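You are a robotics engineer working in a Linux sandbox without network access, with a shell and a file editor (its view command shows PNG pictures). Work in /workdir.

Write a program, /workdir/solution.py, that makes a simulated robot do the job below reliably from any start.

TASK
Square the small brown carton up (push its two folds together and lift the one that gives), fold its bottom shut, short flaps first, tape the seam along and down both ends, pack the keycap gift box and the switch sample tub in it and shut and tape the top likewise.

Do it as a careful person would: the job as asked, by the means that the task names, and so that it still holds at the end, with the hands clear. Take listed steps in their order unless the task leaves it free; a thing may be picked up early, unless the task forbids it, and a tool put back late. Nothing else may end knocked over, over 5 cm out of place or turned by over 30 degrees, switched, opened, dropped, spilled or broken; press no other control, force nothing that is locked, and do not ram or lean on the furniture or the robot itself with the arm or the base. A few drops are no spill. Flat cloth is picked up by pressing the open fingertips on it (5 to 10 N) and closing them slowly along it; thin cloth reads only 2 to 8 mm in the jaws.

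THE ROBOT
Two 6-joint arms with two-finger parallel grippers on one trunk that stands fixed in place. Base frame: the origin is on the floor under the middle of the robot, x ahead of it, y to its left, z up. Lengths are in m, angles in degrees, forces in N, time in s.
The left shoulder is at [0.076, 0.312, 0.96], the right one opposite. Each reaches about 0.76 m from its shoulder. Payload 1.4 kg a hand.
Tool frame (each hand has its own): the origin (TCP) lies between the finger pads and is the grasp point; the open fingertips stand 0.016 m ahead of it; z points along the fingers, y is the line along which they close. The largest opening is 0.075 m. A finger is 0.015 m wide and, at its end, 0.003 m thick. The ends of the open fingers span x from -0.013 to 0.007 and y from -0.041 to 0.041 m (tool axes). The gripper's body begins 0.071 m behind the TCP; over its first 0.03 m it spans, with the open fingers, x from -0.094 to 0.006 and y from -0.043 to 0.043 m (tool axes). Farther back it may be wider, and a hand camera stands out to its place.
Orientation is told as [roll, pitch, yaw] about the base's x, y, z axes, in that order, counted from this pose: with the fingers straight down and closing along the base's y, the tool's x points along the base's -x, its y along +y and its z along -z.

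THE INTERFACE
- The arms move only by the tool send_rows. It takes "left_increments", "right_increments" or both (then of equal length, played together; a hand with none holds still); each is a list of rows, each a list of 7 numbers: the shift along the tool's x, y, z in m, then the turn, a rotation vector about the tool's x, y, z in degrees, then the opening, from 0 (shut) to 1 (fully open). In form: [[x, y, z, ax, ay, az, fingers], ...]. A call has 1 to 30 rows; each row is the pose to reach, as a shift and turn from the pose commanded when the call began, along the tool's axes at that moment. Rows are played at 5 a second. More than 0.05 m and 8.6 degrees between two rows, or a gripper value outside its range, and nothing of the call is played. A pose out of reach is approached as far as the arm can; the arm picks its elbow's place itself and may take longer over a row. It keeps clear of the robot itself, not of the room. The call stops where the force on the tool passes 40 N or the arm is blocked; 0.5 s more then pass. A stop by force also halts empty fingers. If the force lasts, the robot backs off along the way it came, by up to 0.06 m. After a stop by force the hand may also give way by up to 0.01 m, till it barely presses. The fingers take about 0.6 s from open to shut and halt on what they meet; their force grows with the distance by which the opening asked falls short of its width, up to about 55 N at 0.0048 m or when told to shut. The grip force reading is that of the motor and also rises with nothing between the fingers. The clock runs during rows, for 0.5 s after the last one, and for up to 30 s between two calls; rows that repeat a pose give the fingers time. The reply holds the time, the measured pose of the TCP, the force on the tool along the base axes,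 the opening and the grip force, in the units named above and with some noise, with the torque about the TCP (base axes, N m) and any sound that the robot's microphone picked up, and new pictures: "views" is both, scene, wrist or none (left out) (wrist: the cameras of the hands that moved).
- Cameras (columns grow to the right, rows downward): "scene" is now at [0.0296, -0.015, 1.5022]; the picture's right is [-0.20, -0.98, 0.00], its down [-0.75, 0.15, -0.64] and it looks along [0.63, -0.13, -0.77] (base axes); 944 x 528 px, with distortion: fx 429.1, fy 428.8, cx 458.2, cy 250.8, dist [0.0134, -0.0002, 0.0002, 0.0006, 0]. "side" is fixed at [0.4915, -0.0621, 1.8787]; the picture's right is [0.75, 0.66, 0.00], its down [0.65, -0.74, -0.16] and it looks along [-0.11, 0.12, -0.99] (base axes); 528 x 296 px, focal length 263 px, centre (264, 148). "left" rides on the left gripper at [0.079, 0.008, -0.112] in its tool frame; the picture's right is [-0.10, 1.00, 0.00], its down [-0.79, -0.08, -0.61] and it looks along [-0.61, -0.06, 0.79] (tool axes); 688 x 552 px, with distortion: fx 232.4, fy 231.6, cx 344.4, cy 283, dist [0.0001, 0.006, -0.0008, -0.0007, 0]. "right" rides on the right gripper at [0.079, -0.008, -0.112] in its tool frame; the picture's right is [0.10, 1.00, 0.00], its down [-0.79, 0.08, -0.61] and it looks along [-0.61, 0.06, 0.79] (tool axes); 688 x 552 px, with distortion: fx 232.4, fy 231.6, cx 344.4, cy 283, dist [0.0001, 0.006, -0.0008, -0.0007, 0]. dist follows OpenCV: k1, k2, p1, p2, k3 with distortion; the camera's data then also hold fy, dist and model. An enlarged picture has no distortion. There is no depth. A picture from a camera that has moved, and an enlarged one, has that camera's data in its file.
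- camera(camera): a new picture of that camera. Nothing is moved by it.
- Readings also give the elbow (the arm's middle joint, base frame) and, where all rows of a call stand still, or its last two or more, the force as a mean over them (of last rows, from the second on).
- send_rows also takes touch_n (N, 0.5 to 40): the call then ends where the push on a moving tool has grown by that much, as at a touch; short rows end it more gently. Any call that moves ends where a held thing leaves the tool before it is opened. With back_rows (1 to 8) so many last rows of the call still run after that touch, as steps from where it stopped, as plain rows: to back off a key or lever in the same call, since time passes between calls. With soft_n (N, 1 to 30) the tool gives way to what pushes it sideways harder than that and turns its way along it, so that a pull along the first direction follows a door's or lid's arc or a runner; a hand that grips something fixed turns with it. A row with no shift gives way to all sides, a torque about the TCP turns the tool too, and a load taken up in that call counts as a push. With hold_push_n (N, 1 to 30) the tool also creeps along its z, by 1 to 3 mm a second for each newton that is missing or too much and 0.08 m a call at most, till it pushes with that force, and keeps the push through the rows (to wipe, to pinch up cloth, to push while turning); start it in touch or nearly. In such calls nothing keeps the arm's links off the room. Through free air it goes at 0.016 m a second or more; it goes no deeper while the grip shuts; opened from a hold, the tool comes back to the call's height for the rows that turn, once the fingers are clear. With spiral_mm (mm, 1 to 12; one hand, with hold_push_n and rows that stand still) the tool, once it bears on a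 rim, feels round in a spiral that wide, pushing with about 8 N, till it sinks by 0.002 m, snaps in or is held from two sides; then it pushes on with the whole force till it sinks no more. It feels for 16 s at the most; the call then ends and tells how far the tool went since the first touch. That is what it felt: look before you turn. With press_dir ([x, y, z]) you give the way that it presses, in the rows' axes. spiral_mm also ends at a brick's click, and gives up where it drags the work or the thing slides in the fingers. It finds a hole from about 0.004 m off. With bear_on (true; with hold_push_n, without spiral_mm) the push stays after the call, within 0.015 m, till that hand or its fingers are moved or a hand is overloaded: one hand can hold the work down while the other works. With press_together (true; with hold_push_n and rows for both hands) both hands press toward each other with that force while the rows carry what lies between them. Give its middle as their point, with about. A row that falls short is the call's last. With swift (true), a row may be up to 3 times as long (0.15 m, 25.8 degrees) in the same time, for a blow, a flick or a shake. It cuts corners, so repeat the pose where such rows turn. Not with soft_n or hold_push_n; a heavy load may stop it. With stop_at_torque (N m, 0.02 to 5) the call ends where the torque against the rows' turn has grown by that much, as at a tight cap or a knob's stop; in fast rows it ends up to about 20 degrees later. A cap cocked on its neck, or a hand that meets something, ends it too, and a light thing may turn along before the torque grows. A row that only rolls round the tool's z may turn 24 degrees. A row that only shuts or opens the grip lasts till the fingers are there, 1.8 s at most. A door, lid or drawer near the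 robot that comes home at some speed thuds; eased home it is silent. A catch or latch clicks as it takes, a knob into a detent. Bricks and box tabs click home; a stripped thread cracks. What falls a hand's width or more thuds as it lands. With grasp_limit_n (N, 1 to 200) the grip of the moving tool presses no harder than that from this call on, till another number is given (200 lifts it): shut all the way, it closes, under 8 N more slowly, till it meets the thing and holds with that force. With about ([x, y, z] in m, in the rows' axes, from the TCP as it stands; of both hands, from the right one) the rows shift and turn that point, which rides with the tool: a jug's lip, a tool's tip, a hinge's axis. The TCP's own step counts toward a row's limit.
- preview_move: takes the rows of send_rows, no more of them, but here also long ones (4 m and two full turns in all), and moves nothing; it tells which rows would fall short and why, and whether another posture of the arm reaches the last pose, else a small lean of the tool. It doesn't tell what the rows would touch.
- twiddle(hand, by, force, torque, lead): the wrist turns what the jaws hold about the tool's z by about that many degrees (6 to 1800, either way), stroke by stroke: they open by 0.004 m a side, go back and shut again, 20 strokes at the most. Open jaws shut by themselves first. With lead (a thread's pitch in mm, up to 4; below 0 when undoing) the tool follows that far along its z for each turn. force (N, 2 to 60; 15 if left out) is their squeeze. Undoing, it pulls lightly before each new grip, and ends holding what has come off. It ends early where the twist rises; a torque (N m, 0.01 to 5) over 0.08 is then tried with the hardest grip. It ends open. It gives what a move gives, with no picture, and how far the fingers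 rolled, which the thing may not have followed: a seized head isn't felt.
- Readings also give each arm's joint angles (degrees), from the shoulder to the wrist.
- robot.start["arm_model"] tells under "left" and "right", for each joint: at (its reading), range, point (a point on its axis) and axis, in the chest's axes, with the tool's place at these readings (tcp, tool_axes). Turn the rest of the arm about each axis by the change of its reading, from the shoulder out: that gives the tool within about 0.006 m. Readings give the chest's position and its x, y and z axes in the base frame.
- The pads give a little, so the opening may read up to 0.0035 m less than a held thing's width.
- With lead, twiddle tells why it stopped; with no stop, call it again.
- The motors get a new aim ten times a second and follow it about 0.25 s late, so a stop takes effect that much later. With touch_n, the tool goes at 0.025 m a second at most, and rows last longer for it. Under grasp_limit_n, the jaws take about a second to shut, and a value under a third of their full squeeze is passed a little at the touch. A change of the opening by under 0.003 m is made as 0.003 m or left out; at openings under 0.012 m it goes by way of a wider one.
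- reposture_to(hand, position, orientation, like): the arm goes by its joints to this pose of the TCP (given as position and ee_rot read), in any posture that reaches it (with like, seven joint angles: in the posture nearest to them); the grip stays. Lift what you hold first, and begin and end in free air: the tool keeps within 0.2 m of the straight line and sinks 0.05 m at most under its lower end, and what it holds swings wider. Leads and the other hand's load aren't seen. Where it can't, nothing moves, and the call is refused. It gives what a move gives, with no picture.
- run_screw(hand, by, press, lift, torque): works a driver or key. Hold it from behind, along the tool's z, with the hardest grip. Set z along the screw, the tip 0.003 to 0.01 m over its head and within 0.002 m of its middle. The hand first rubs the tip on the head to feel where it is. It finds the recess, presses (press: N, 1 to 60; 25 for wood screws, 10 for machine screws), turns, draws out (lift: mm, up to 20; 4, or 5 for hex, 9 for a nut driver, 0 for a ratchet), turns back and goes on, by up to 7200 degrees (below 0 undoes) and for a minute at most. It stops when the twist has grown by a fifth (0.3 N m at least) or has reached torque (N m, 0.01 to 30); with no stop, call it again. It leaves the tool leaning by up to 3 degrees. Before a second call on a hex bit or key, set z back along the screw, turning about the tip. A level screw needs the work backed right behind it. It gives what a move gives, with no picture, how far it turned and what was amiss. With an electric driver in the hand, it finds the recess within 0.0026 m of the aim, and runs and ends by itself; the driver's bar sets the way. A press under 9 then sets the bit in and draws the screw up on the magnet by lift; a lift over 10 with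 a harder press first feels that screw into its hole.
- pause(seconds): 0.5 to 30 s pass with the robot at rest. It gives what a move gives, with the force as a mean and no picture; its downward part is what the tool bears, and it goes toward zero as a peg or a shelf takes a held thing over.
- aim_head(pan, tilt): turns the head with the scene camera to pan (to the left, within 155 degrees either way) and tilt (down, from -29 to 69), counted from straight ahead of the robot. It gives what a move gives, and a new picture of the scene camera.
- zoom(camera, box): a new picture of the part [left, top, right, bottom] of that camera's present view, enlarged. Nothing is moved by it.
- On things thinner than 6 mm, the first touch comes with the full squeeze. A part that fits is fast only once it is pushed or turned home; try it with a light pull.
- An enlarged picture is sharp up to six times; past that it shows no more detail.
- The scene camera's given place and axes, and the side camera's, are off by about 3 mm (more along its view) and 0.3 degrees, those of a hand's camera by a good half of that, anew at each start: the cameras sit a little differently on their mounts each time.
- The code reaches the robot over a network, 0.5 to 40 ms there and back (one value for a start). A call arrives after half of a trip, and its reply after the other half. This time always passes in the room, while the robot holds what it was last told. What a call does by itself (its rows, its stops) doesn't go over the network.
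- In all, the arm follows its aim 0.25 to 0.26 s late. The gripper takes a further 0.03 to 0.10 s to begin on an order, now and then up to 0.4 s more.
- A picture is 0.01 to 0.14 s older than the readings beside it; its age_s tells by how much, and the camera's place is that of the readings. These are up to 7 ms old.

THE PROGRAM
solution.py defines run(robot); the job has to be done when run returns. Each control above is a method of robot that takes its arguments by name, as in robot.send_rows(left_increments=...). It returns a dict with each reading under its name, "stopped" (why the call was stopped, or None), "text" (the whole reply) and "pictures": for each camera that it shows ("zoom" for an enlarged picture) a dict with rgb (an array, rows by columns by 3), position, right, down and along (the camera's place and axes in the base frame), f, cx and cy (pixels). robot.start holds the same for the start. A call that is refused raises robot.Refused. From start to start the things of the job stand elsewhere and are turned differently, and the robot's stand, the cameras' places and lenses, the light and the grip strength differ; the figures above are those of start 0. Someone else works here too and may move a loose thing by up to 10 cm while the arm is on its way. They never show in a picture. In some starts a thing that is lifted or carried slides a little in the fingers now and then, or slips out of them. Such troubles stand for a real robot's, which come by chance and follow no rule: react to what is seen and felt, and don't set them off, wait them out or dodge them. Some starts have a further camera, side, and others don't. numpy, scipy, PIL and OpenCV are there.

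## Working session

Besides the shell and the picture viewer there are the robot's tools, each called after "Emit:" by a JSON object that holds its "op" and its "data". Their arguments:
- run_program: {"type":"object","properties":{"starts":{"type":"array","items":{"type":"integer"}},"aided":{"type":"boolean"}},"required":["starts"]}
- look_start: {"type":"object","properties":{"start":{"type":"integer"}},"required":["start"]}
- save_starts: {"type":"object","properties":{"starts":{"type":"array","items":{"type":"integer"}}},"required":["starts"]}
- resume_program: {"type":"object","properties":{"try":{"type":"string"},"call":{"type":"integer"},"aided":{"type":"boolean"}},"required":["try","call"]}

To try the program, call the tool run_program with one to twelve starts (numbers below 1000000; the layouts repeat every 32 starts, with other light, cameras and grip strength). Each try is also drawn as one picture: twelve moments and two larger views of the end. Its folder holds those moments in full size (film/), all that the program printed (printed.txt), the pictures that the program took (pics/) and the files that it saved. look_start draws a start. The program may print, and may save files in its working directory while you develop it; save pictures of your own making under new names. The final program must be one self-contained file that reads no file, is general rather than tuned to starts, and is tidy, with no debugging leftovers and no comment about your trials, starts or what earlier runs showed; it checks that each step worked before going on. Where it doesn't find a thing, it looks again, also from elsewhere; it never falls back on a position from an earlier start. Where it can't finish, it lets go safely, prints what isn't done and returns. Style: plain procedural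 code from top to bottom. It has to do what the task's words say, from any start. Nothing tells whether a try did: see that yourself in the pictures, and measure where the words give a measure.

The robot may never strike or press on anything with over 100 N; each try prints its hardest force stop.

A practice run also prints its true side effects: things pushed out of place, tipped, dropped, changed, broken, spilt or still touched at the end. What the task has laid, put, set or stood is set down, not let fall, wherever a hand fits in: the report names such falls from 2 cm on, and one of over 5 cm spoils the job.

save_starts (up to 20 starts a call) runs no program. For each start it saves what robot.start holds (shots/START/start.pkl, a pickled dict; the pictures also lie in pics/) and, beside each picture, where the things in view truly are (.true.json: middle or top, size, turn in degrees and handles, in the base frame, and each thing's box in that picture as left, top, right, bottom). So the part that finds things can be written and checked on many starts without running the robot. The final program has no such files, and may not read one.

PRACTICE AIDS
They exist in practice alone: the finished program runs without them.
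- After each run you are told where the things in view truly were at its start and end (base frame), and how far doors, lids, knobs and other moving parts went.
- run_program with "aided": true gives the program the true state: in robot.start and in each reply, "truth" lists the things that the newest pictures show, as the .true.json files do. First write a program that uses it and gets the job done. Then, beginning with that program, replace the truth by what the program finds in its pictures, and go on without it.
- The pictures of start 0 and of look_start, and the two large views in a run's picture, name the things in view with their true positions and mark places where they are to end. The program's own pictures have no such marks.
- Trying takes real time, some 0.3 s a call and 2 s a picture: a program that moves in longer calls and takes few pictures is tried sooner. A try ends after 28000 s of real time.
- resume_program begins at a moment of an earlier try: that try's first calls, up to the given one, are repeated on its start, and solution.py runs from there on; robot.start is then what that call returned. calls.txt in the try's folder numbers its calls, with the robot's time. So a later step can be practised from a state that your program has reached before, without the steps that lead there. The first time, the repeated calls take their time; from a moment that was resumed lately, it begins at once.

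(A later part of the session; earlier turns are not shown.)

View /workdir/tmp/m.jpg

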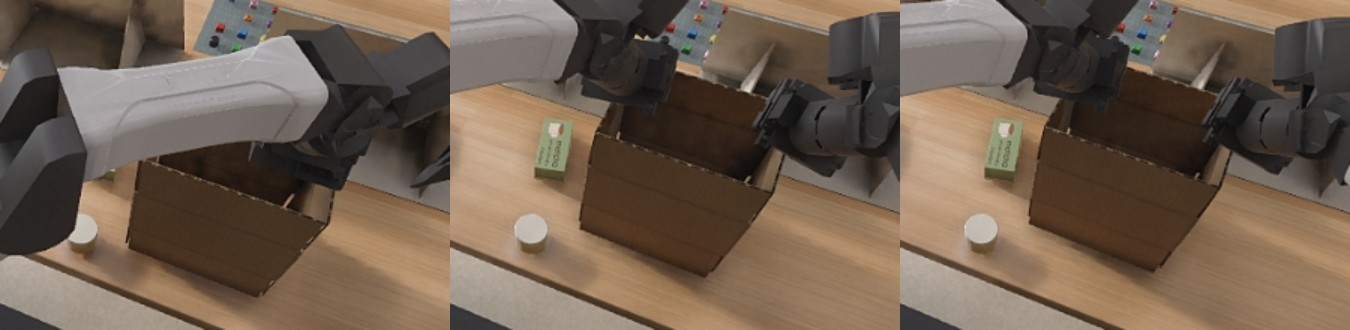

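```bash
cd /workdir; ls dev; ls | tail -30
```

```text
dry.py
e1.py
e2.py
e3.py
e4.py
e5.py
e6.py
e7.py
e8.py
e9.py
geo.py
go.sh
lay.py
lib0.py
mk.sh
mont.py
off.py
res.py
s1.py
s2.py
s3.py
st1.py
st2.py
st2x.py
st3.py
__pycache__
dev
pics
runs
shots
solution.py
start0
tmp
```

```bash
cd /workdir/dev; cat lib0.py
```

```text
import numpy as np, cv2, pickle, json, time
from scipy.spatial.transform import Rotation as Rot
np.set_printoptions(precision=4, suppress=True, linewidth=200)
R0 = np.diag([-1., 1., -1.])
HANDS = ('left', 'right')
def rotv(v): return Rot.from_rotvec(np.asarray(v, float), degrees=True).as_matrix()
def rx(a): return rotv([a,0,0])
def ry(a): return rotv([0,a,0])
def rz(a): return rotv([0,0,a])
def rpy(r,p,y): return rz(y)@ry(p)@rx(r)@R0
def to_rpy(R): return Rot.from_matrix(R@R0.T).as_euler('xyz', degrees=True)
def logr(R): return Rot.from_matrix(R).as_rotvec(degrees=True)
def unit(v): v=np.asarray(v,float); return v/np.linalg.norm(v)
def V(*a): return np.array(a,float)
def frame(z, x):
    z=unit(z); x=np.asarray(x,float); x=unit(x-z*(x@z)); return np.column_stack([x,np.cross(z,x),z])
class G: pass
S = G()
def fk(m, q, chest=V(0,0,0.96), links=False):
    R=np.eye(3); t=np.zeros(3); pts=[]; axes=[]
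    for i in range(7):
        p=np.array(m['point'][i]); a=np.array(m['axis'][i])
        pts.append(R@p+t+chest); axes.append(R@a)
        if i==2: continue
        Ri=rotv(unit(a)*(q[i]-m['at'][i]))
        t=R@(p-Ri@p)+t; R=R@Ri
    Rt=Rot.from_matrix(np.array(m['tool_axes']).T).as_matrix()
    P=R@np.array(m['tcp'])+t+chest
    if links: return P,R@Rt,np.array(pts),np.array(axes)
    return P,R@Rt
def ik(m,p,R,q0=None,it=60):
    q=np.array(m['at'] if q0 is None else q0,float); lo,hi=np.array(m['range']).T
    for k in range(it):
        P,Q,pts,ax=fk(m,q,links=True)
        e=np.r_[p-P,np.radians(logr(R@Q.T))*0.2]
        if np.linalg.norm(e)<1e-5: break
        J=np.vstack([np.cross(ax,P-pts).T,ax.T*0.2])
        d=np.degrees(J.T@np.linalg.solve(J@J.T+1e-4*np.eye(6),e))
        d*=min(1,25/max(abs(d).max(),1e-9))
        q=np.clip(q+d,lo,hi)
    P,Q=fk(m,q)
    return q,np.linalg.norm(p-P),np.linalg.norm(logr(R@Q.T))
def init(robot):
    S.robot=robot; S.r=robot.start; S.log=[]; S.n=0
    S.model=robot.start.get('arm_model')
    S.cmd={h:meas(h) for h in HANDS}; S.open={h:min(1,S.r[h+'_opening']/0.075) for h in HANDS}
    S.truth=robot.start.get('truth')
def meas(h): return np.array(S.r[h+'_position']), rpy(*S.r[h+'_ee_rot'])
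def call(name, **kw):
    t0=time.time()
    r=getattr(S.robot,name)(**kw); S.n+=1
    if 'left_position' in r: S.r=r
    if r.get('truth'): S.truth=r['truth']
    S.log.append((S.n,name,kw,{k:v for k,v in r.items() if k!='pictures'},time.time()-t0))
    return r
def save(): pickle.dump(S.log,open('log.pkl','wb'))
def show(tag,h):
    p,R=meas(h); c,C=S.cmd[h]
    f=lambda v,n=0:','.join(f'{x:.{n}f}' for x in v)
    print(f"[{S.n}] {tag} {h[0]} p={f(p*1000)} d={f((p-c)*1000,1)} dR={f(logr(R@C.T))} F={f(S.r[h+'_wrist_force'])} o={S.r[h+'_opening']*1000:.1f}"+(f" STOP {S.r['stopped']}" if S.r['stopped'] else ''))
def path(a,b,step,turn,n=None):
    (p0,Q0,o0),(p1,Q1,o1)=a,b
    w=logr(Q1@Q0.T)
    n=n or max(1,int(np.ceil(max(np.linalg.norm(p1-p0)/step,np.linalg.norm(w)/turn)-1e-9)))
    return [(p0+(p1-p0)*k/n,rotv(w*k/n)@Q0,o0+(o1-o0)*k/n) for k in range(1,n+1)]
def play(paths, **kw):
    n=max(len(v) for v in paths.values())
    paths={h:v+[v[-1]]*(n-len(v)) for h,v in paths.items()}
    for i in range(0,n,30):
        a={}
        for h,v in paths.items():
            c,C=S.cmd[h]
            a[h+'_increments']=[[*map(float,C.T@(p-c)),*map(float,logr(C.T@R)),float(np.clip(o,0,1))] for p,R,o in v[i:i+30]]
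        k2=dict(kw)
        if i+30<n: k2.pop('views',None)
        r=call('send_rows',**a,**k2)
        for h,v in paths.items():
            p,R,o=v[i:i+30][-1]; S.cmd[h]=(p,R); S.open[h]=o
        if r['stopped']:
            for h in paths: S.cmd[h]=meas(h)
            break
    return r
def line(h,p=None,R=None,o=None,step=0.03,turn=7,n=None):
    c,C=S.cmd[h]
    return path((c,C,S.open[h]),(c if p is None else np.array(p,float),C if R is None else R,S.open[h] if o is None else o),step,turn,n)
def move(h,p=None,R=None,o=None,step=0.03,turn=7,n=None,hold=0,**kw):
    P=line(h,p,R,o,step,turn,n)
    return play({h:P+[P[-1]]*hold},**kw)
def thing(name):
    for t in S.truth:
        if t['name']==name: return t
def project(pic,P):
    P=np.asarray(P,float)-pic['position']
    x=P@pic['right']/(P@pic['along']); y=P@pic['down']/(P@pic['along'])
    if 'dist' in pic and pic['dist'] is not None:
        k1,k2,p1,p2,k3=pic['dist']; r2=x*x+y*y; g=1+k1*r2+k2*r2*r2+k3*r2**3
        x,y=x*g+2*p1*x*y+p2*(r2+2*x*x),y*g+p1*(r2+2*y*y)+2*p2*x*y
    return np.stack([pic['cx']+pic['f']*x,pic['cy']+pic.get('fy',pic['f'])*y],-1)
def ray(pic,uv):
    uv=np.asarray(uv,float); x0=(uv[...,0]-pic['cx'])/pic['f']; y0=(uv[...,1]-pic['cy'])/pic.get('fy',pic['f']); x,y=x0,y0
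    if 'dist' in pic and pic['dist'] is not None:
        k1,k2,p1,p2,k3=pic['dist']
        for _ in range(8):
            r2=x*x+y*y; g=1+k1*r2+k2*r2*r2+k3*r2**3
            x,y=(x0-2*p1*x*y-p2*(r2+2*x*x))/g,(y0-p1*(r2+2*y*y)-2*p2*x*y)/g
    return x[...,None]*np.array(pic['right'])+y[...,None]*np.array(pic['down'])+np.array(pic['along'])
def onz(pic,uv,z):
    d=ray(pic,uv); p=np.array(pic['position']); return p+d*((z-p[2])/d[...,2])[...,None]
def loadpic(base):
    d=json.load(open(base+'.json')); d={k:(np.array(v) if isinstance(v,list) else v) for k,v in d.items()}
    d['rgb']=cv2.imread(base+'.png')[:,:,::-1].copy(); return d
def reach(h,P,verbose=True):
    q=np.array(S.r[h+'_joint angles']); worst=0
    for i,(p,R,o) in enumerate(P):
        q,e,a=ik(S.model[h],p,R,q)
        if e>0.002 or a>1:
            if verbose: print('UNREACH',h,i,len(P),p,to_rpy(R).round(),q.round(),round(e,4),round(a,1))
            return False
    return True
_play=play
def play(paths,**kw):
    for h,P in paths.items(): reach(h,P)
    r=_play(paths,**kw)
    for l in [l for l in r['text'].split('\n') if 'stops so far' not in l]:
        if not any(l.startswith(k) for k in ('t:','left_','right_','chest','head pan','right joints','left joints')): print('   >>',l[:300])
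    for h in paths:
        if h+' hand out of reach' in r['text']: S.cmd[h]=meas(h)
    return r
def zoom_at(cam,pic,P,half):
    u=project(pic,P); H,W=pic['rgb'].shape[:2]; hy=half*H/W
    x=np.clip(u[0],half,W-half); y=np.clip(u[1],hy,H-hy)
    return call('zoom',camera=cam,box=[float(x-half),float(y-hy),float(x+half),float(y+hy)])['pictures']['zoom']
TABLE=0.74; UP=V(0,0,1)
def tcp(tip,R): return np.array(tip)-0.016*R[:,2]
def tipof(h): p,R=meas(h); return p+0.016*R[:,2]
def status(tag=''):
    c=thing('small brown carton'); s=f"[{S.n}] {tag} C={','.join(str(round(x*1000)) for x in c['centre'])} y{c['yaw']:.0f} t{c['tilt']}" if c else tag
    for t in sorted(S.truth,key=lambda t:t['name'].split()[::-1]):
        if 'moves' in t and (abs(t['now'])>0.5): s+=' '+''.join(w[0].upper() if i==0 else w[0] for i,w in enumerate(t['name'].split()[3:])).replace('Bbf','Kbf').replace('Btf','Ktf').replace('Bw','Kw')+f"={t['now']:.1f}"
    print(s)
def look(tag='',cam='scene'):
    r=call('camera',camera=cam); status(tag); return r['pictures'][cam]
def both(PL,PR,**kw): return play({'left':PL,'right':PR},**kw)
def chain(h,poses,step=0.03,turn=7):
    c,C=S.cmd[h]; a=(c,C,S.open[h]); P=[]
    for b in poses:
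        b=(np.array(b[0],float),b[1],a[2] if len(b)<3 or b[2] is None else b[2]); P+=path(a,b,step,turn); a=b
    return P
SH={'left':V(0.06,0.3,0.96),'right':V(0.06,-0.3,0.96)}
LO=V(-148,-88,2,-88,2,-118); HI=V(173,118,175,88,178,118)
def aik(h,p,R,pts=False):
    """joint angles (6) and the least margin to a joint's end in degrees"""
    w=np.asarray(p)-0.1664*R[:,2]-0.044*R[:,0]-SH[h]
    az=np.arctan2(w[1],w[0]); A=rz(np.degrees(az)); Q=A.T@R; z=Q[:,2]
    side=np.arcsin(np.clip(z[1],-1,1)); ph=np.arctan2(-z[2],z[0])
    if ph<-2.0: ph+=2*np.pi
    a=np.hypot(w[0],w[1])-0.074*np.cos(ph)-0.02; b=w[2]+0.074*np.sin(ph)
    l1,l2=0.264,0.2522; d=np.hypot(a,b); over=max(0,d-(l1+l2-1e-4)); d=np.clip(d,0.02,l1+l2-1e-4)
    th=np.arctan2(b,a)+np.arccos(np.clip((l1*l1+d*d-l2*l2)/(2*l1*d),-1,1))
    inner=np.degrees(np.arccos((l1*l1+l2*l2-d*d)/(2*l1*l2)))
    q2=90-np.degrees(th); q4=193.76-inner; q5=np.degrees(ph)-q2-q4+90
    B=ry(np.degrees(ph))@rz(np.degrees(side)); x=B.T@Q[:,0]; roll=np.degrees(np.arctan2(x[1],-x[2]))
    s=1 if h=='right' else -1
    q=V(s*np.degrees(az),q2,q4,q5,90-s*np.degrees(side),s*roll)
    m=min((q-LO).min(),(HI-q).min(),q4-20)-over*1000
    if not pts: return q,m
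    s0=SH[h]+A@V(0.02,0,0); el=s0+A@V(l1*np.cos(th),0,l1*np.sin(th)); j5=s0+A@V(a,0,b)
    return q,m,np.array([s0,el,j5,w+SH[h]])
def reach(h,P,verbose=True):
    for i,(p,R,o) in enumerate(P):
        q,m=aik(h,p,R)
        if m<0:
            if verbose: print('UNREACH',h,i,len(P),p,to_rpy(R).round(),q.round()); raise RuntimeError('unreachable')
            return False
    return True
ROLLER=V(0.142,-0.050,0); GRIP=V(-0.075,-0.0175,-0.008); GA=25
def gunframe(d,psi):
    d=unit(d); s,c=np.sin(np.radians(psi)),np.cos(np.radians(psi))
    u=-s*d-c*UP; v=-c*d+s*UP
    return np.column_stack([u,v,np.cross(u,v)])
def gunpose(roller,Gm): return (np.array(roller)+Gm@(GRIP-ROLLER), Gm@rpy(0,-GA,0), 0)
def gunstat(tag=''):
    g=thing('teal tape gun'); print(tag,'gun',g and (g['centre'],g['yaw'],g['tilt'],g.get('handles')), [t for t in S.truth if 'tape' in t['name'] and t['name']!='teal tape gun'])
GB=20; GRIPB=V(-0.045,-0.0175,0.0); RB=rpy(0,-GB,0)@rz(180); ROLL=V(0.036,0.009,0)
def gunpose(roller,Gm): return (np.array(roller)+Gm@(GRIPB-ROLLER), Gm@RB, 0)
def az(a): return V(np.cos(np.radians(a)),np.sin(np.radians(a)),0)
def afk(h,q):
    s=1 if h=='right' else -1
    th=np.radians(90-q[1]); fo=th-np.radians(q[2]-13.76); ph=q[1]+q[2]+q[3]-90; A=rz(s*q[0])
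    w=V(0.02+0.264*np.cos(th)+0.2522*np.cos(fo),0,0.264*np.sin(th)+0.2522*np.sin(fo))+ry(ph)@V(0.074,0,0)
    B=A@ry(ph)@rz(s*(90-q[4])); ro=np.radians(s*q[5]); R=frame(B[:,0],B@V(0,np.sin(ro),-np.cos(ro)))
    return SH[h]+A@w+0.1664*R[:,2]+0.044*R[:,0],R
def jchain(h,poses,step=0.035,turn=7.5):
    c,C=S.cmd[h]; q0=aik(h,c,C)[0]; o0=S.open[h]; P=[]
    for b in poses:
        q1=aik(h,b[0],b[1])[0]; o1=o0 if len(b)<3 or b[2] is None else b[2]; n=1
        while True:
            W=[afk(h,q0+(q1-q0)*k/n) for k in range(n+1)]
            if all(np.linalg.norm(a[0]-b_[0])<=step and np.linalg.norm(logr(a[1]@b_[1].T))<=turn for a,b_ in zip(W,W[1:])): break
            n+=1
        P+=[(p,R,o0+(o1-o0)*k/n) for k,(p,R) in enumerate(W)][1:]; q0,o0=q1,o1
    return P
def rollerof():
    p,R=meas('right'); Gm=R@RB.T; return p-Gm@(GRIPB-ROLLER)
def gshow(tag):
    p,R=meas('right'); c,C=S.cmd['right']; rc=c-C@RB.T@(GRIPB-ROLLER); r=rollerof(); f=lambda v,n=0:','.join(f'{x:.{n}f}' for x in v)
    print(f"[{S.n}] {tag} roller={f(r*1000)} d={f((r-rc)*1000,1)} dR={f(logr(R@C.T),1)} F={f(S.r['right_wrist_force'])} T={f(S.r['right_torque'],2)} o={S.r['right_opening']*1000:.1f}"+(f" STOP {S.r['stopped']}" if S.r['stopped'] else ''))
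KJ=V(4.5,4,4,0.18,0.19,0.18)
def jac(h,q):
    p0,Q0=afk(h,q); J=np.zeros((6,6))
    for i in range(6):
        d=np.zeros(6); d[i]=0.01; p,R=afk(h,q+d); J[:3,i]=(p-p0)/np.radians(0.01); J[3:,i]=logr(R@Q0.T)/0.01
    return J
def loaded(h,p,R,forces):
    """pose to command so that the hand stands at p,R while exerting forces [(F,point)]"""
    q=aik(h,p,R)[0]; W=np.zeros(6)
    for F,at in forces: W+=np.r_[F,np.cross(at-p,F)]
    return afk(h,q+jac(h,q).T@W/KJ)
GUNW=3.6; GUNC=V(0.035,-0.003,0)
def gunload(roller,Gm,F=V(0,0,0)):
    p,R,_=gunpose(roller,Gm); return (*loaded('right',p,R,[(GUNW*UP,roller+Gm@(GUNC-ROLLER)),(np.array(F,float),roller)]),0)
def gat(tag,roller,Gm):
    p,R=meas('right'); r=rollerof(); f=lambda v,n=0:','.join(f'{x:.{n}f}' for x in v)
    print(f"[{S.n}] {tag} roller={f(r*1000)} d={f((r-roller)*1000,1)} dR={f(logr(R@(Gm@RB).T),1)} F={f(S.r['right_wrist_force'])} o={S.r['right_opening']*1000:.1f}"+(f" STOP {S.r['stopped']}" if S.r['stopped'] else ''))
_init=init
def init(robot):
    _init(robot)
    if 'RESUME' in globals(): S.cmd={h:(np.array(RESUME[h][0]),rotv(RESUME[h][1])) for h in HANDS}; S.open={h:RESUME[h][2] for h in HANDS}
def tipload(h,tip,R,F=(0,0,0),o=0):
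    return (*loaded(h,tcp(tip,R),R,[(np.array(F,float),np.array(tip))]),o)
def tshow(tag,A,ex):
    s=f'[{S.n}] {tag}'
    for h in HANDS:
        t=tipof(h)-A; s+=f" {h[0]}: s={t@ex*1000:.1f} z={t[2]*1000:.1f} rpy={to_rpy(meas(h)[1]).round()} F={np.array(S.r[h+'_wrist_force'])@ex:.0f},{S.r[h+'_wrist_force'][2]:.0f}"
    print(s)
def rx(a): c,s=np.cos(np.radians(a)),np.sin(np.radians(a)); return np.array([[1,0,0],[0,c,-s],[0,s,c]])
def ry(a): c,s=np.cos(np.radians(a)),np.sin(np.radians(a)); return np.array([[c,0,s],[0,1,0],[-s,0,c]])
def rz(a): c,s=np.cos(np.radians(a)),np.sin(np.radians(a)); return np.array([[c,-s,0],[s,c,0],[0,0,1]])
def spheres(h,p,R,o=1,load=None):
    w=0.0375*o; L=[(-0.003,s*(w+0.0015),0.014,0.002) for s in (-1,1)]
    for s in (-1,1):
        for k in (0.3,0.6,1.0):
            y=s*min(0.043,w+0.003+0.02*k); L+=[(0.006,y,0.016-0.087*k,0.0),(-0.013-0.081*k,y,0.016-0.087*k,0.0)]
        L+=[(x,s*0.043,z,0) for x in (0.006,-0.044,-0.094) for z in (-0.071,-0.1)]
    L=np.array(L+[(-0.044,0,-0.125,0.036),(0.079,0,-0.112,0.018),(0.04,0,-0.12,0.008)]+(load or [])); q,m,a=aik(h,p,R,True)
    arm=[(*a[3],0.045),(*a[2],0.045)]+[(*(a[2]+(a[1]-a[2])*k),0.04) for k in (0.25,0.5,0.75,1)]+[(*(a[1]+(a[0]-a[1])*k),0.045) for k in (0.25,0.5)]
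    return np.vstack([np.c_[p+L[:,:3]@R.T,L[:,3]],arm])
def boxd(P,c,Q,half):
    d=np.abs((P[:,:3]-c)@Q)-half
    return np.linalg.norm(np.maximum(d,0),axis=1)+np.minimum(d.max(1),0)-P[:,3]
def apart(P,Q): return (np.linalg.norm(P[:,None,:3]-Q[None,:,:3],axis=2)-P[:,None,3]-Q[None,:,3]).min()
S.edge=0.28; S.boxes={}; S.load={'left':None,'right':None}
def room(P,skip=()):
    B=[(V(S.edge+0.5,0,0.7),np.eye(3),V(0.5,2,0.04)),(V(S.edge+0.47,0,0.87),np.eye(3),V(0.09,2,0.135)),(V(S.edge+0.45,0,0.77),np.eye(3),V(0.105,2,0.04)),(V(0,0,0.85),np.eye(3),V(0.155,0.4,0.043)),(V(0,0,1.3),np.eye(3),V(0.07,0.09,0.4))]
    return min(boxd(P,*b).min() for b in B+[b for k,b in S.boxes.items() if k not in skip])
def other(h): return 'left' if h=='right' else 'right'
def travel(h,p,R,o=None,step=0.04,turn=8):
    o0=S.open[h]; o=o0 if o is None else o; g=other(h); O=spheres(g,*S.cmd[g],S.open[g],S.load[g])
    def clear(q): P=spheres(h,*afk(h,q),max(o,o0),S.load[h]); return min(room(P),apart(P,O)-0.02)
    qa,qb=aik(h,*S.cmd[h])[0],aik(h,p,R)[0]; ca,cb=clear(qa),clear(qb); pa=S.cmd[h][0]
    def ok(q0,q1):
        n=int(abs(q1-q0).max()/4)+2
        for k in np.linspace(0,1,n)[1:]:
            q=q0+(q1-q0)*k; t=afk(h,q)[0]
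            if clear(q)<min(0.03,ca-0.003+0.15*np.linalg.norm(t-pa),cb-0.003+0.15*np.linalg.norm(t-p)): return False
        return True
    way=[qb] if ok(qa,qb) else None; rng=np.random.default_rng(0); lo,hi=LO+6,HI-6; lo[2]=26
    def near(q,k): return np.clip(q+k*(V(0,-18,4,0,0,0)+rng.normal(size=6)*V(10,12,15,15,12,8)),lo,hi)
    A,B=[qa],[qb]
    for i in range(200):
        if way: break
        a,b=near(qa,0.3+i*0.02),near(qb,0.3+i*0.02)
        if ok(qa,a):
            A.append(a); way=next(([a,x,qb] for x in B[:8] if ok(a,x)),None)
        if not way and ok(b,qb):
            B.append(b); way=next(([x,b,qb] for x in A[:8] if ok(x,b)),None)
    if not way: raise RuntimeError(f'no way for {h} {ca} {cb}')
    P=jchain(h,[afk(h,q) for q in way],step,turn)
    return play({h:[(a,b,o0+(o-o0)*min(1,(k+1)/3)) for k,(a,b,_) in enumerate(P)]})
def boxes(carton):
    """obstacles from the true state; carton: (centre, yaw, half sizes)"""
    S.boxes['carton']=(np.array(carton[0]),rz(carton[1]),V(*carton[2]))
    for n in ('keycap gift box','switch sample tub','teal tape gun'):
        t=thing(n)
        if t: S.boxes[n]=(np.array(t['centre']),rz(t['yaw']),np.array(t['size'])/2)
```

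```bash
cd /workdir/dev; cat st1.py st2.py st3.py e7.py go.sh
```

```text
def theta():
    for n in ('left','right','back'):
        w=thing(f'small brown carton {n} wall')
        if w: return 180-w['now'] if n=='back' else w['now']
def onarc(A,ex,th,s,out):
    c,n=np.cos(np.radians(th)),np.sin(np.radians(th)); return A+(0.22+s*c+out*n)*ex+(0.0035+s*n-out*c)*UP,n*ex-c*UP
def crack(cc,yaw):
    Y=rz(yaw+90); ex=Y@V(0,-1,0); A=V(cc[0],cc[1],TABLE)-0.11*ex
    RL=Y@rpy(-33,0,0); RR=Y@rpy(16,0,0); l=A-0.007*ex; r=A+0.39*ex
    L=lambda p,F=(0,0,0): tipload('left',p,RL,F); R=lambda p,F=(0,0,0): tipload('right',p,RR,F)
    both(jchain('left',[L(l+0.06*UP)]),jchain('right',[R(r+0.07*UP)]))
    both(chain('left',[L(l+0.015*UP)]),chain('right',[R(r+0.015*UP)]))
    both(chain('left',[L(l,-6*UP)],0.005),chain('right',[R(r,-1.5*UP)],0.005))
    zr=tipof('right')[2]-TABLE; r=r+(zr+0.0055)*UP; r1=r-0.026*ex; A=A-0.004*ex
    both(chain('left',[L(l,-12*UP+5*ex)],0.005),chain('right',[R(r),R(r1,-3*ex)],0.004))
    move('right',*R(r1+0.012*UP,-6*ex),step=0.005)
    both(chain('left',[L(l,-16*UP+15*ex)],0.005,2),chain('right',[R(r1+0.012*UP,-17*ex),R(r1+0.03*UP-0.003*ex,-17*ex)],0.005))
    PL=[];PR=[]
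    for th in np.arange(14,31,2):
        f=np.interp(th,[13,24],[17,8]); PR.append(R(onarc(A,ex,th,0.15,0)[0]+zr*UP,-f*ex)); PL.append(L(l,-(8+0.4*f)*UP+0.9*f*ex))
    both(PL,PR); tshow('30',A,ex); look()
    if theta()<10 and 'Fake' not in str(type(S.robot)): raise RuntimeError('did not give')
    PR=[R(onarc(A,ex,th,0.15,0)[0]+zr*UP,-np.interp(th,[30,55],[8,4])*ex) for th in np.arange(33,58,3)]
    play({'right':PR}); tshow('57',A,ex); look()
    PR=[R(onarc(A,ex,th,0.15,0)[0]+zr*UP+np.interp(th,[10,30],[0.03,0])*ex,-2*ex) for th in np.arange(52,7,-4)]
    play({'right':PR}); look('rest')
    return A,Y
def fork(A,Y,th,up=0.0,back=0.0,N=0.0,tau=15):
    ex=Y@V(0,-1,0); p=np.interp(th,[15,80],[3,20]); t=np.radians(tau); a=np.radians(max(th,90-tau)); g=0.075
    R=Y@rx(tau)@ry(-p)@R0; C=onarc(A,ex,th,0.15,0)[0]+0.0035*UP+0.003*np.sin(a)*ex
    low=C-(g*np.sin(t)-up)*(UP+ex/np.tan(a))+back*ex
    return tipload('right',low-g/2*(np.cos(t)*ex-np.sin(t)*UP),R,-np.interp(th,[15,45,70,110,130],[7,6,2,1.5,0])*ex*(back==0)-N*UP,1)
def fup(th): return np.interp(th,[17,40,60,95],[0.002,0.006,0.006,0.001])
def fN(th): return np.interp(th,[95,110,130],[0,4,3])
def erect(A,Y,th0,shift=0.12,top=140):
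    ex=Y@V(0,-1,0); RL=Y@rpy(-36,0,0)
    PL=[];PR=[]
    for th in np.linspace(th0,110,40):
        a=A+shift*np.interp(th,[25,75],[0,1])*ex; f=np.interp(th,[15,45,70],[7,6,2])
        PR.append(fork(a,Y,th,fup(th),N=fN(th)))
        RL=Y@rpy(-np.interp(th,[70,105],[36,52]),0,0); PL.append(tipload('left',a+0.002*UP,RL,f*ex))
    p,R,o=fork(A,Y,th0,0.002,back=0.015)
    both(chain('left',[tipload('left',A-0.005*ex+0.002*UP,Y@rpy(-36,0,0))],0.01),chain('right',[(S.cmd['right'][0]+0.07*UP,R,0),(p+0.05*UP,R,1),(p,R,1)],0.015)); A=a
    both(chain('left',PL[:1],0.004),chain('right',PR[:1],0.004)); tshow('sq',A,ex); look()
    both(PL[:20],PR[:20]); tshow('mid',A,ex); look()
    both(PL[20:],PR[20:]); tshow('110',A,ex); look()
    play({'left':chain('left',[tipload('left',A-0.05*ex+0.02*UP,RL),tipload('left',A-0.16*ex+0.10*UP,Y@rpy(-38,0,0))])}); look('left away')
    bend(A,Y,112,top)
    return A
def bend(A,Y,th0,top,hold=0):
    ex=Y@V(0,-1,0); P=[fork(A,Y,th,0,N=fN(th)) for th in np.arange(th0,top+0.1,2)]
    play({'right':P+P[-1:]*hold}); tshow('top',A,ex); look()
    play({'right':[fork(A,Y,th,np.interp(th,[90,115],[0.008,0])) for th in np.arange(top-2,64,-3)]}); look('rest')
def overbend(A,Y,th0,top,hold=0):
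    play({'right':chain('right',[fork(A,Y,th0,0.008,back=0.01),fork(A,Y,th0,0,N=7)],0.005)}); bend(A,Y,th0,top,hold)
def lying():
    t=thing('small brown carton'); Y=rz(t['yaw']+90); return V(*t['centre'][:2],TABLE)-0.11*Y@V(0,-1,0),Y
def pin(h,P,yaw,gap=0.0,F=0.0,W=0.0,dz=0.0):
    """shut fingertips on an end wall, at the axis through P"""
    sg=-1 if h=='left' else 1; Y=rz(yaw); inw=Y@V(0,sg,0); tip=P-(0.113+gap)*inw+sg*dz/2*UP
    p=np.clip((np.hypot(*(tip-SH[h])[:2])-0.25)*120+(tip[2]-0.82)*150,0,45)
    R=Y@ry(-p)@rz(-sg*12)@rx(sg*50)@R0
    return tipload(h,tip-0.007*R[:,0],R,F*inw+W*UP,0)
def hang(P0,y0,P1,y1,top,F=8,dz=0.0,wait=3):
    pl=lambda f,step=0.03,**k:play({h:chain(h,f(h),step) for h in HANDS},**k)
    play({h:jchain(h,[pin(h,P0+0.1*UP,y0,0.05)]) for h in HANDS})
    pl(lambda h:[pin(h,P0,y0,0.025,dz=dz),pin(h,P0,y0,0.008,dz=dz)],0.02)
    pl(lambda h:[pin(h,P0,y0,F=F,dz=dz)],0.005); look('held'); [show('held',h) for h in HANDS]
    H=lambda h,P,y:pin(h,P,y,F=F,W=0.45,dz=dz); hi=V(*P1[:2],top)
    for k,z in ((0.3,0.6),(0.6,0.9),(1,1)):
        P=P0+(hi-P0)*V(k,k,z); pl(lambda h:[H(h,P,y0+(y1-y0)*k)],0.006 if k>0.5 else 0.012); look(f'up {P}')
    for i in range(wait): call('pause',seconds=0.8); look('wait')
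    pl(lambda h:[H(h,P1-0.003*UP,y1)],0.005); look('down'); [show('down',h) for h in HANDS]
    pl(lambda h:[pin(h,P1,y1,0.012)],0.006); pl(lambda h:[pin(h,P1+0.08*UP,y1,0.05)]); look('free')
def onflap(h,K,yaw,p,sg,o=0.0,deep=0.04,dn=0.0):
    """jaws on a long flap whose crease is at K; p: pitch of the fingers"""
    Y=rz(yaw); z=Y@V(np.sin(np.radians(p)),0,-np.cos(np.radians(p))); R=frame(z,sg*Y[:,1])
    return (K-deep*z-dn*UP,R,o)
def standup(K0,y0,c1,y1,tall=0.176):
    K1=c1+rz(y1)@V(0.075,0,0)+tall*UP; E=c1-rz(y1)@V(0.075,0,0); f=rz(y1)[:,0]; rad=np.hypot(tall,0.15); a0=np.degrees(np.arctan2(0.15,tall))
    def plan(h,sg,p0,p1):
        g=onflap(h,K0+0.004*UP,y0,p0,sg,0.8); z=g[1][:,2]
        A=[(g[0]-0.08*z+0.02*UP,g[1],0.8),(g[0]-0.06*z-0.012*UP,g[1],0.8),g]
        B=[onflap(h,V(*K0[:2],TABLE+rad+0.015),y0,(p0+45)/2,sg),onflap(h,E+0.03*f+(rad+0.015)*UP,y1,45,sg)]
        C=[onflap(h,E+rad*(np.sin(np.radians(a))*f+np.cos(np.radians(a))*UP),y1,np.interp(a,[10,a0],[42,p1]),sg,dn=0.002) for a in np.linspace(12,a0,4)]
        return A,B,C
    opts=[(h,sg,p0,p1) for h in HANDS for sg in (-1,1) for p0 in (55,65,75) for p1 in (20,28,36)]
    score=lambda o:min(12,min(aik(o[0],*w[:2])[1] for part in plan(*o) for w in part))+0.05*(o[2]-o[3])
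    o=max(opts,key=score); h=o[0]; A,B,C=plan(*o); print(o,score(o))
    travel(h,*A[0]); play({h:chain(h,A[1:],0.02)}); look('at')
    move(h,o=0,grasp_limit_n=20); show('grip',h); look('grip')
    play({h:chain(h,B[:1],0.015)}); look('up'); play({h:chain(h,B[1:],0.02)}); look('over')
    play({h:chain(h,C,0.01)}); look('down'); show('down',h)
    move(h,o=0.8,n=3); p,R=S.cmd[h]; play({h:chain(h,[(p-0.06*R[:,2],rz(y1)@ry(-10)@rz(-y1)@R)])}); look('free')
def upright():
    f,b=[thing(f'small brown carton {n} wall') for n in ('front','back')]; t=thing('small brown carton'); Y=rz(t['yaw']+90); th=np.radians(theta())
    return V(*t['centre'][:2],TABLE)+Y@V(0.075*np.sin(th),-0.075*np.cos(th),0),t['yaw']+90
def onshort(h,c,yaw,zc,a,rho=0.055,out=0.0,p=22,tilt=28,off=0.03,F=0.0):
    sg=-1 if h=='left' else 1; Y=rz(yaw); inw=Y@V(0,sg,0); s,k=np.sin(np.radians(a)),np.cos(np.radians(a)); n=-k*inw+s*UP
    tip=V(*c[:2],zc)-0.108*inw+rho*(s*inw+k*UP)+(0.004+out)*n+off*Y[:,0]
    R=Y@ry(-p)@rx(sg*tilt)@rz(sg*90)@R0
    return tipload(h,tip+0.003*R[:,0],R,-F*n,0)
def shorts(c,yaw,zc,tops):
    for h in HANDS: travel(h,*onshort(h,c,yaw,zc,0,0.065,0.07))
    a0=-25
    for top in tops:
        A=np.linspace(a0,top,22); play({h:chain(h,[onshort(h,c,yaw,zc,a,F=1.5*(a>0)) for a in A]) for h in HANDS}); look(f'to {top}'); [show('',h) for h in HANDS]
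        a0=max(top-85,10); play({h:chain(h,[onshort(h,c,yaw,zc,a,out=0.012*(top-a)/(top-a0)) for a in np.linspace(top,a0,10)]) for h in HANDS}); look('rest')
def run(robot):
    init(robot)
    try:
        A,Y=lying(); call('pause',seconds=25); look()
        play({'right':[fork(A,Y,th,np.interp(th,[90,115],[0.008,0])) for th in np.arange(135,64,-3)]}); look('rest')
        A,Y=lying(); ex=Y@V(0,-1,0); th=np.radians(min(85,theta())); K=A+(0.11+0.15*np.cos(th))*ex+(0.005+0.15*np.sin(th))*UP-0.0505*Y[:,0]
        play({'right':chain('right',[(S.cmd['right'][0]+0.06*UP+0.05*ex,S.cmd['right'][1])])})
        yaw=thing('small brown carton')['yaw']+90; boxes((A+0.125*ex+0.075*UP,yaw,(0.127,0.127,0.08))); travel('left',V(0.3,0.4,1.0),rpy(0,-15,0))
        standup(K,yaw,V(0.44,-0.02,TABLE),0)
        c,yaw=upright() if 'Fake' not in str(type(robot)) else (V(0.43,0,0.74),0); boxes((c+0.125*UP,yaw,(0.08,0.125,0.127)))
        p,R=S.cmd['right']; travel('right',V(0.3,-0.4,1.0),rpy(0,-15,0))
        shorts(c,yaw,TABLE+0.176,(90,115,135))
    finally:
        save()
#!/bin/bash
# go.sh eN.py START | go.sh eN.py RUN CALL
cd /workdir/dev; ./mk.sh lib0.py $1; [ -n "$3" ] && python3 res.py $2 $3; python3 dry.py $2 $3
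```

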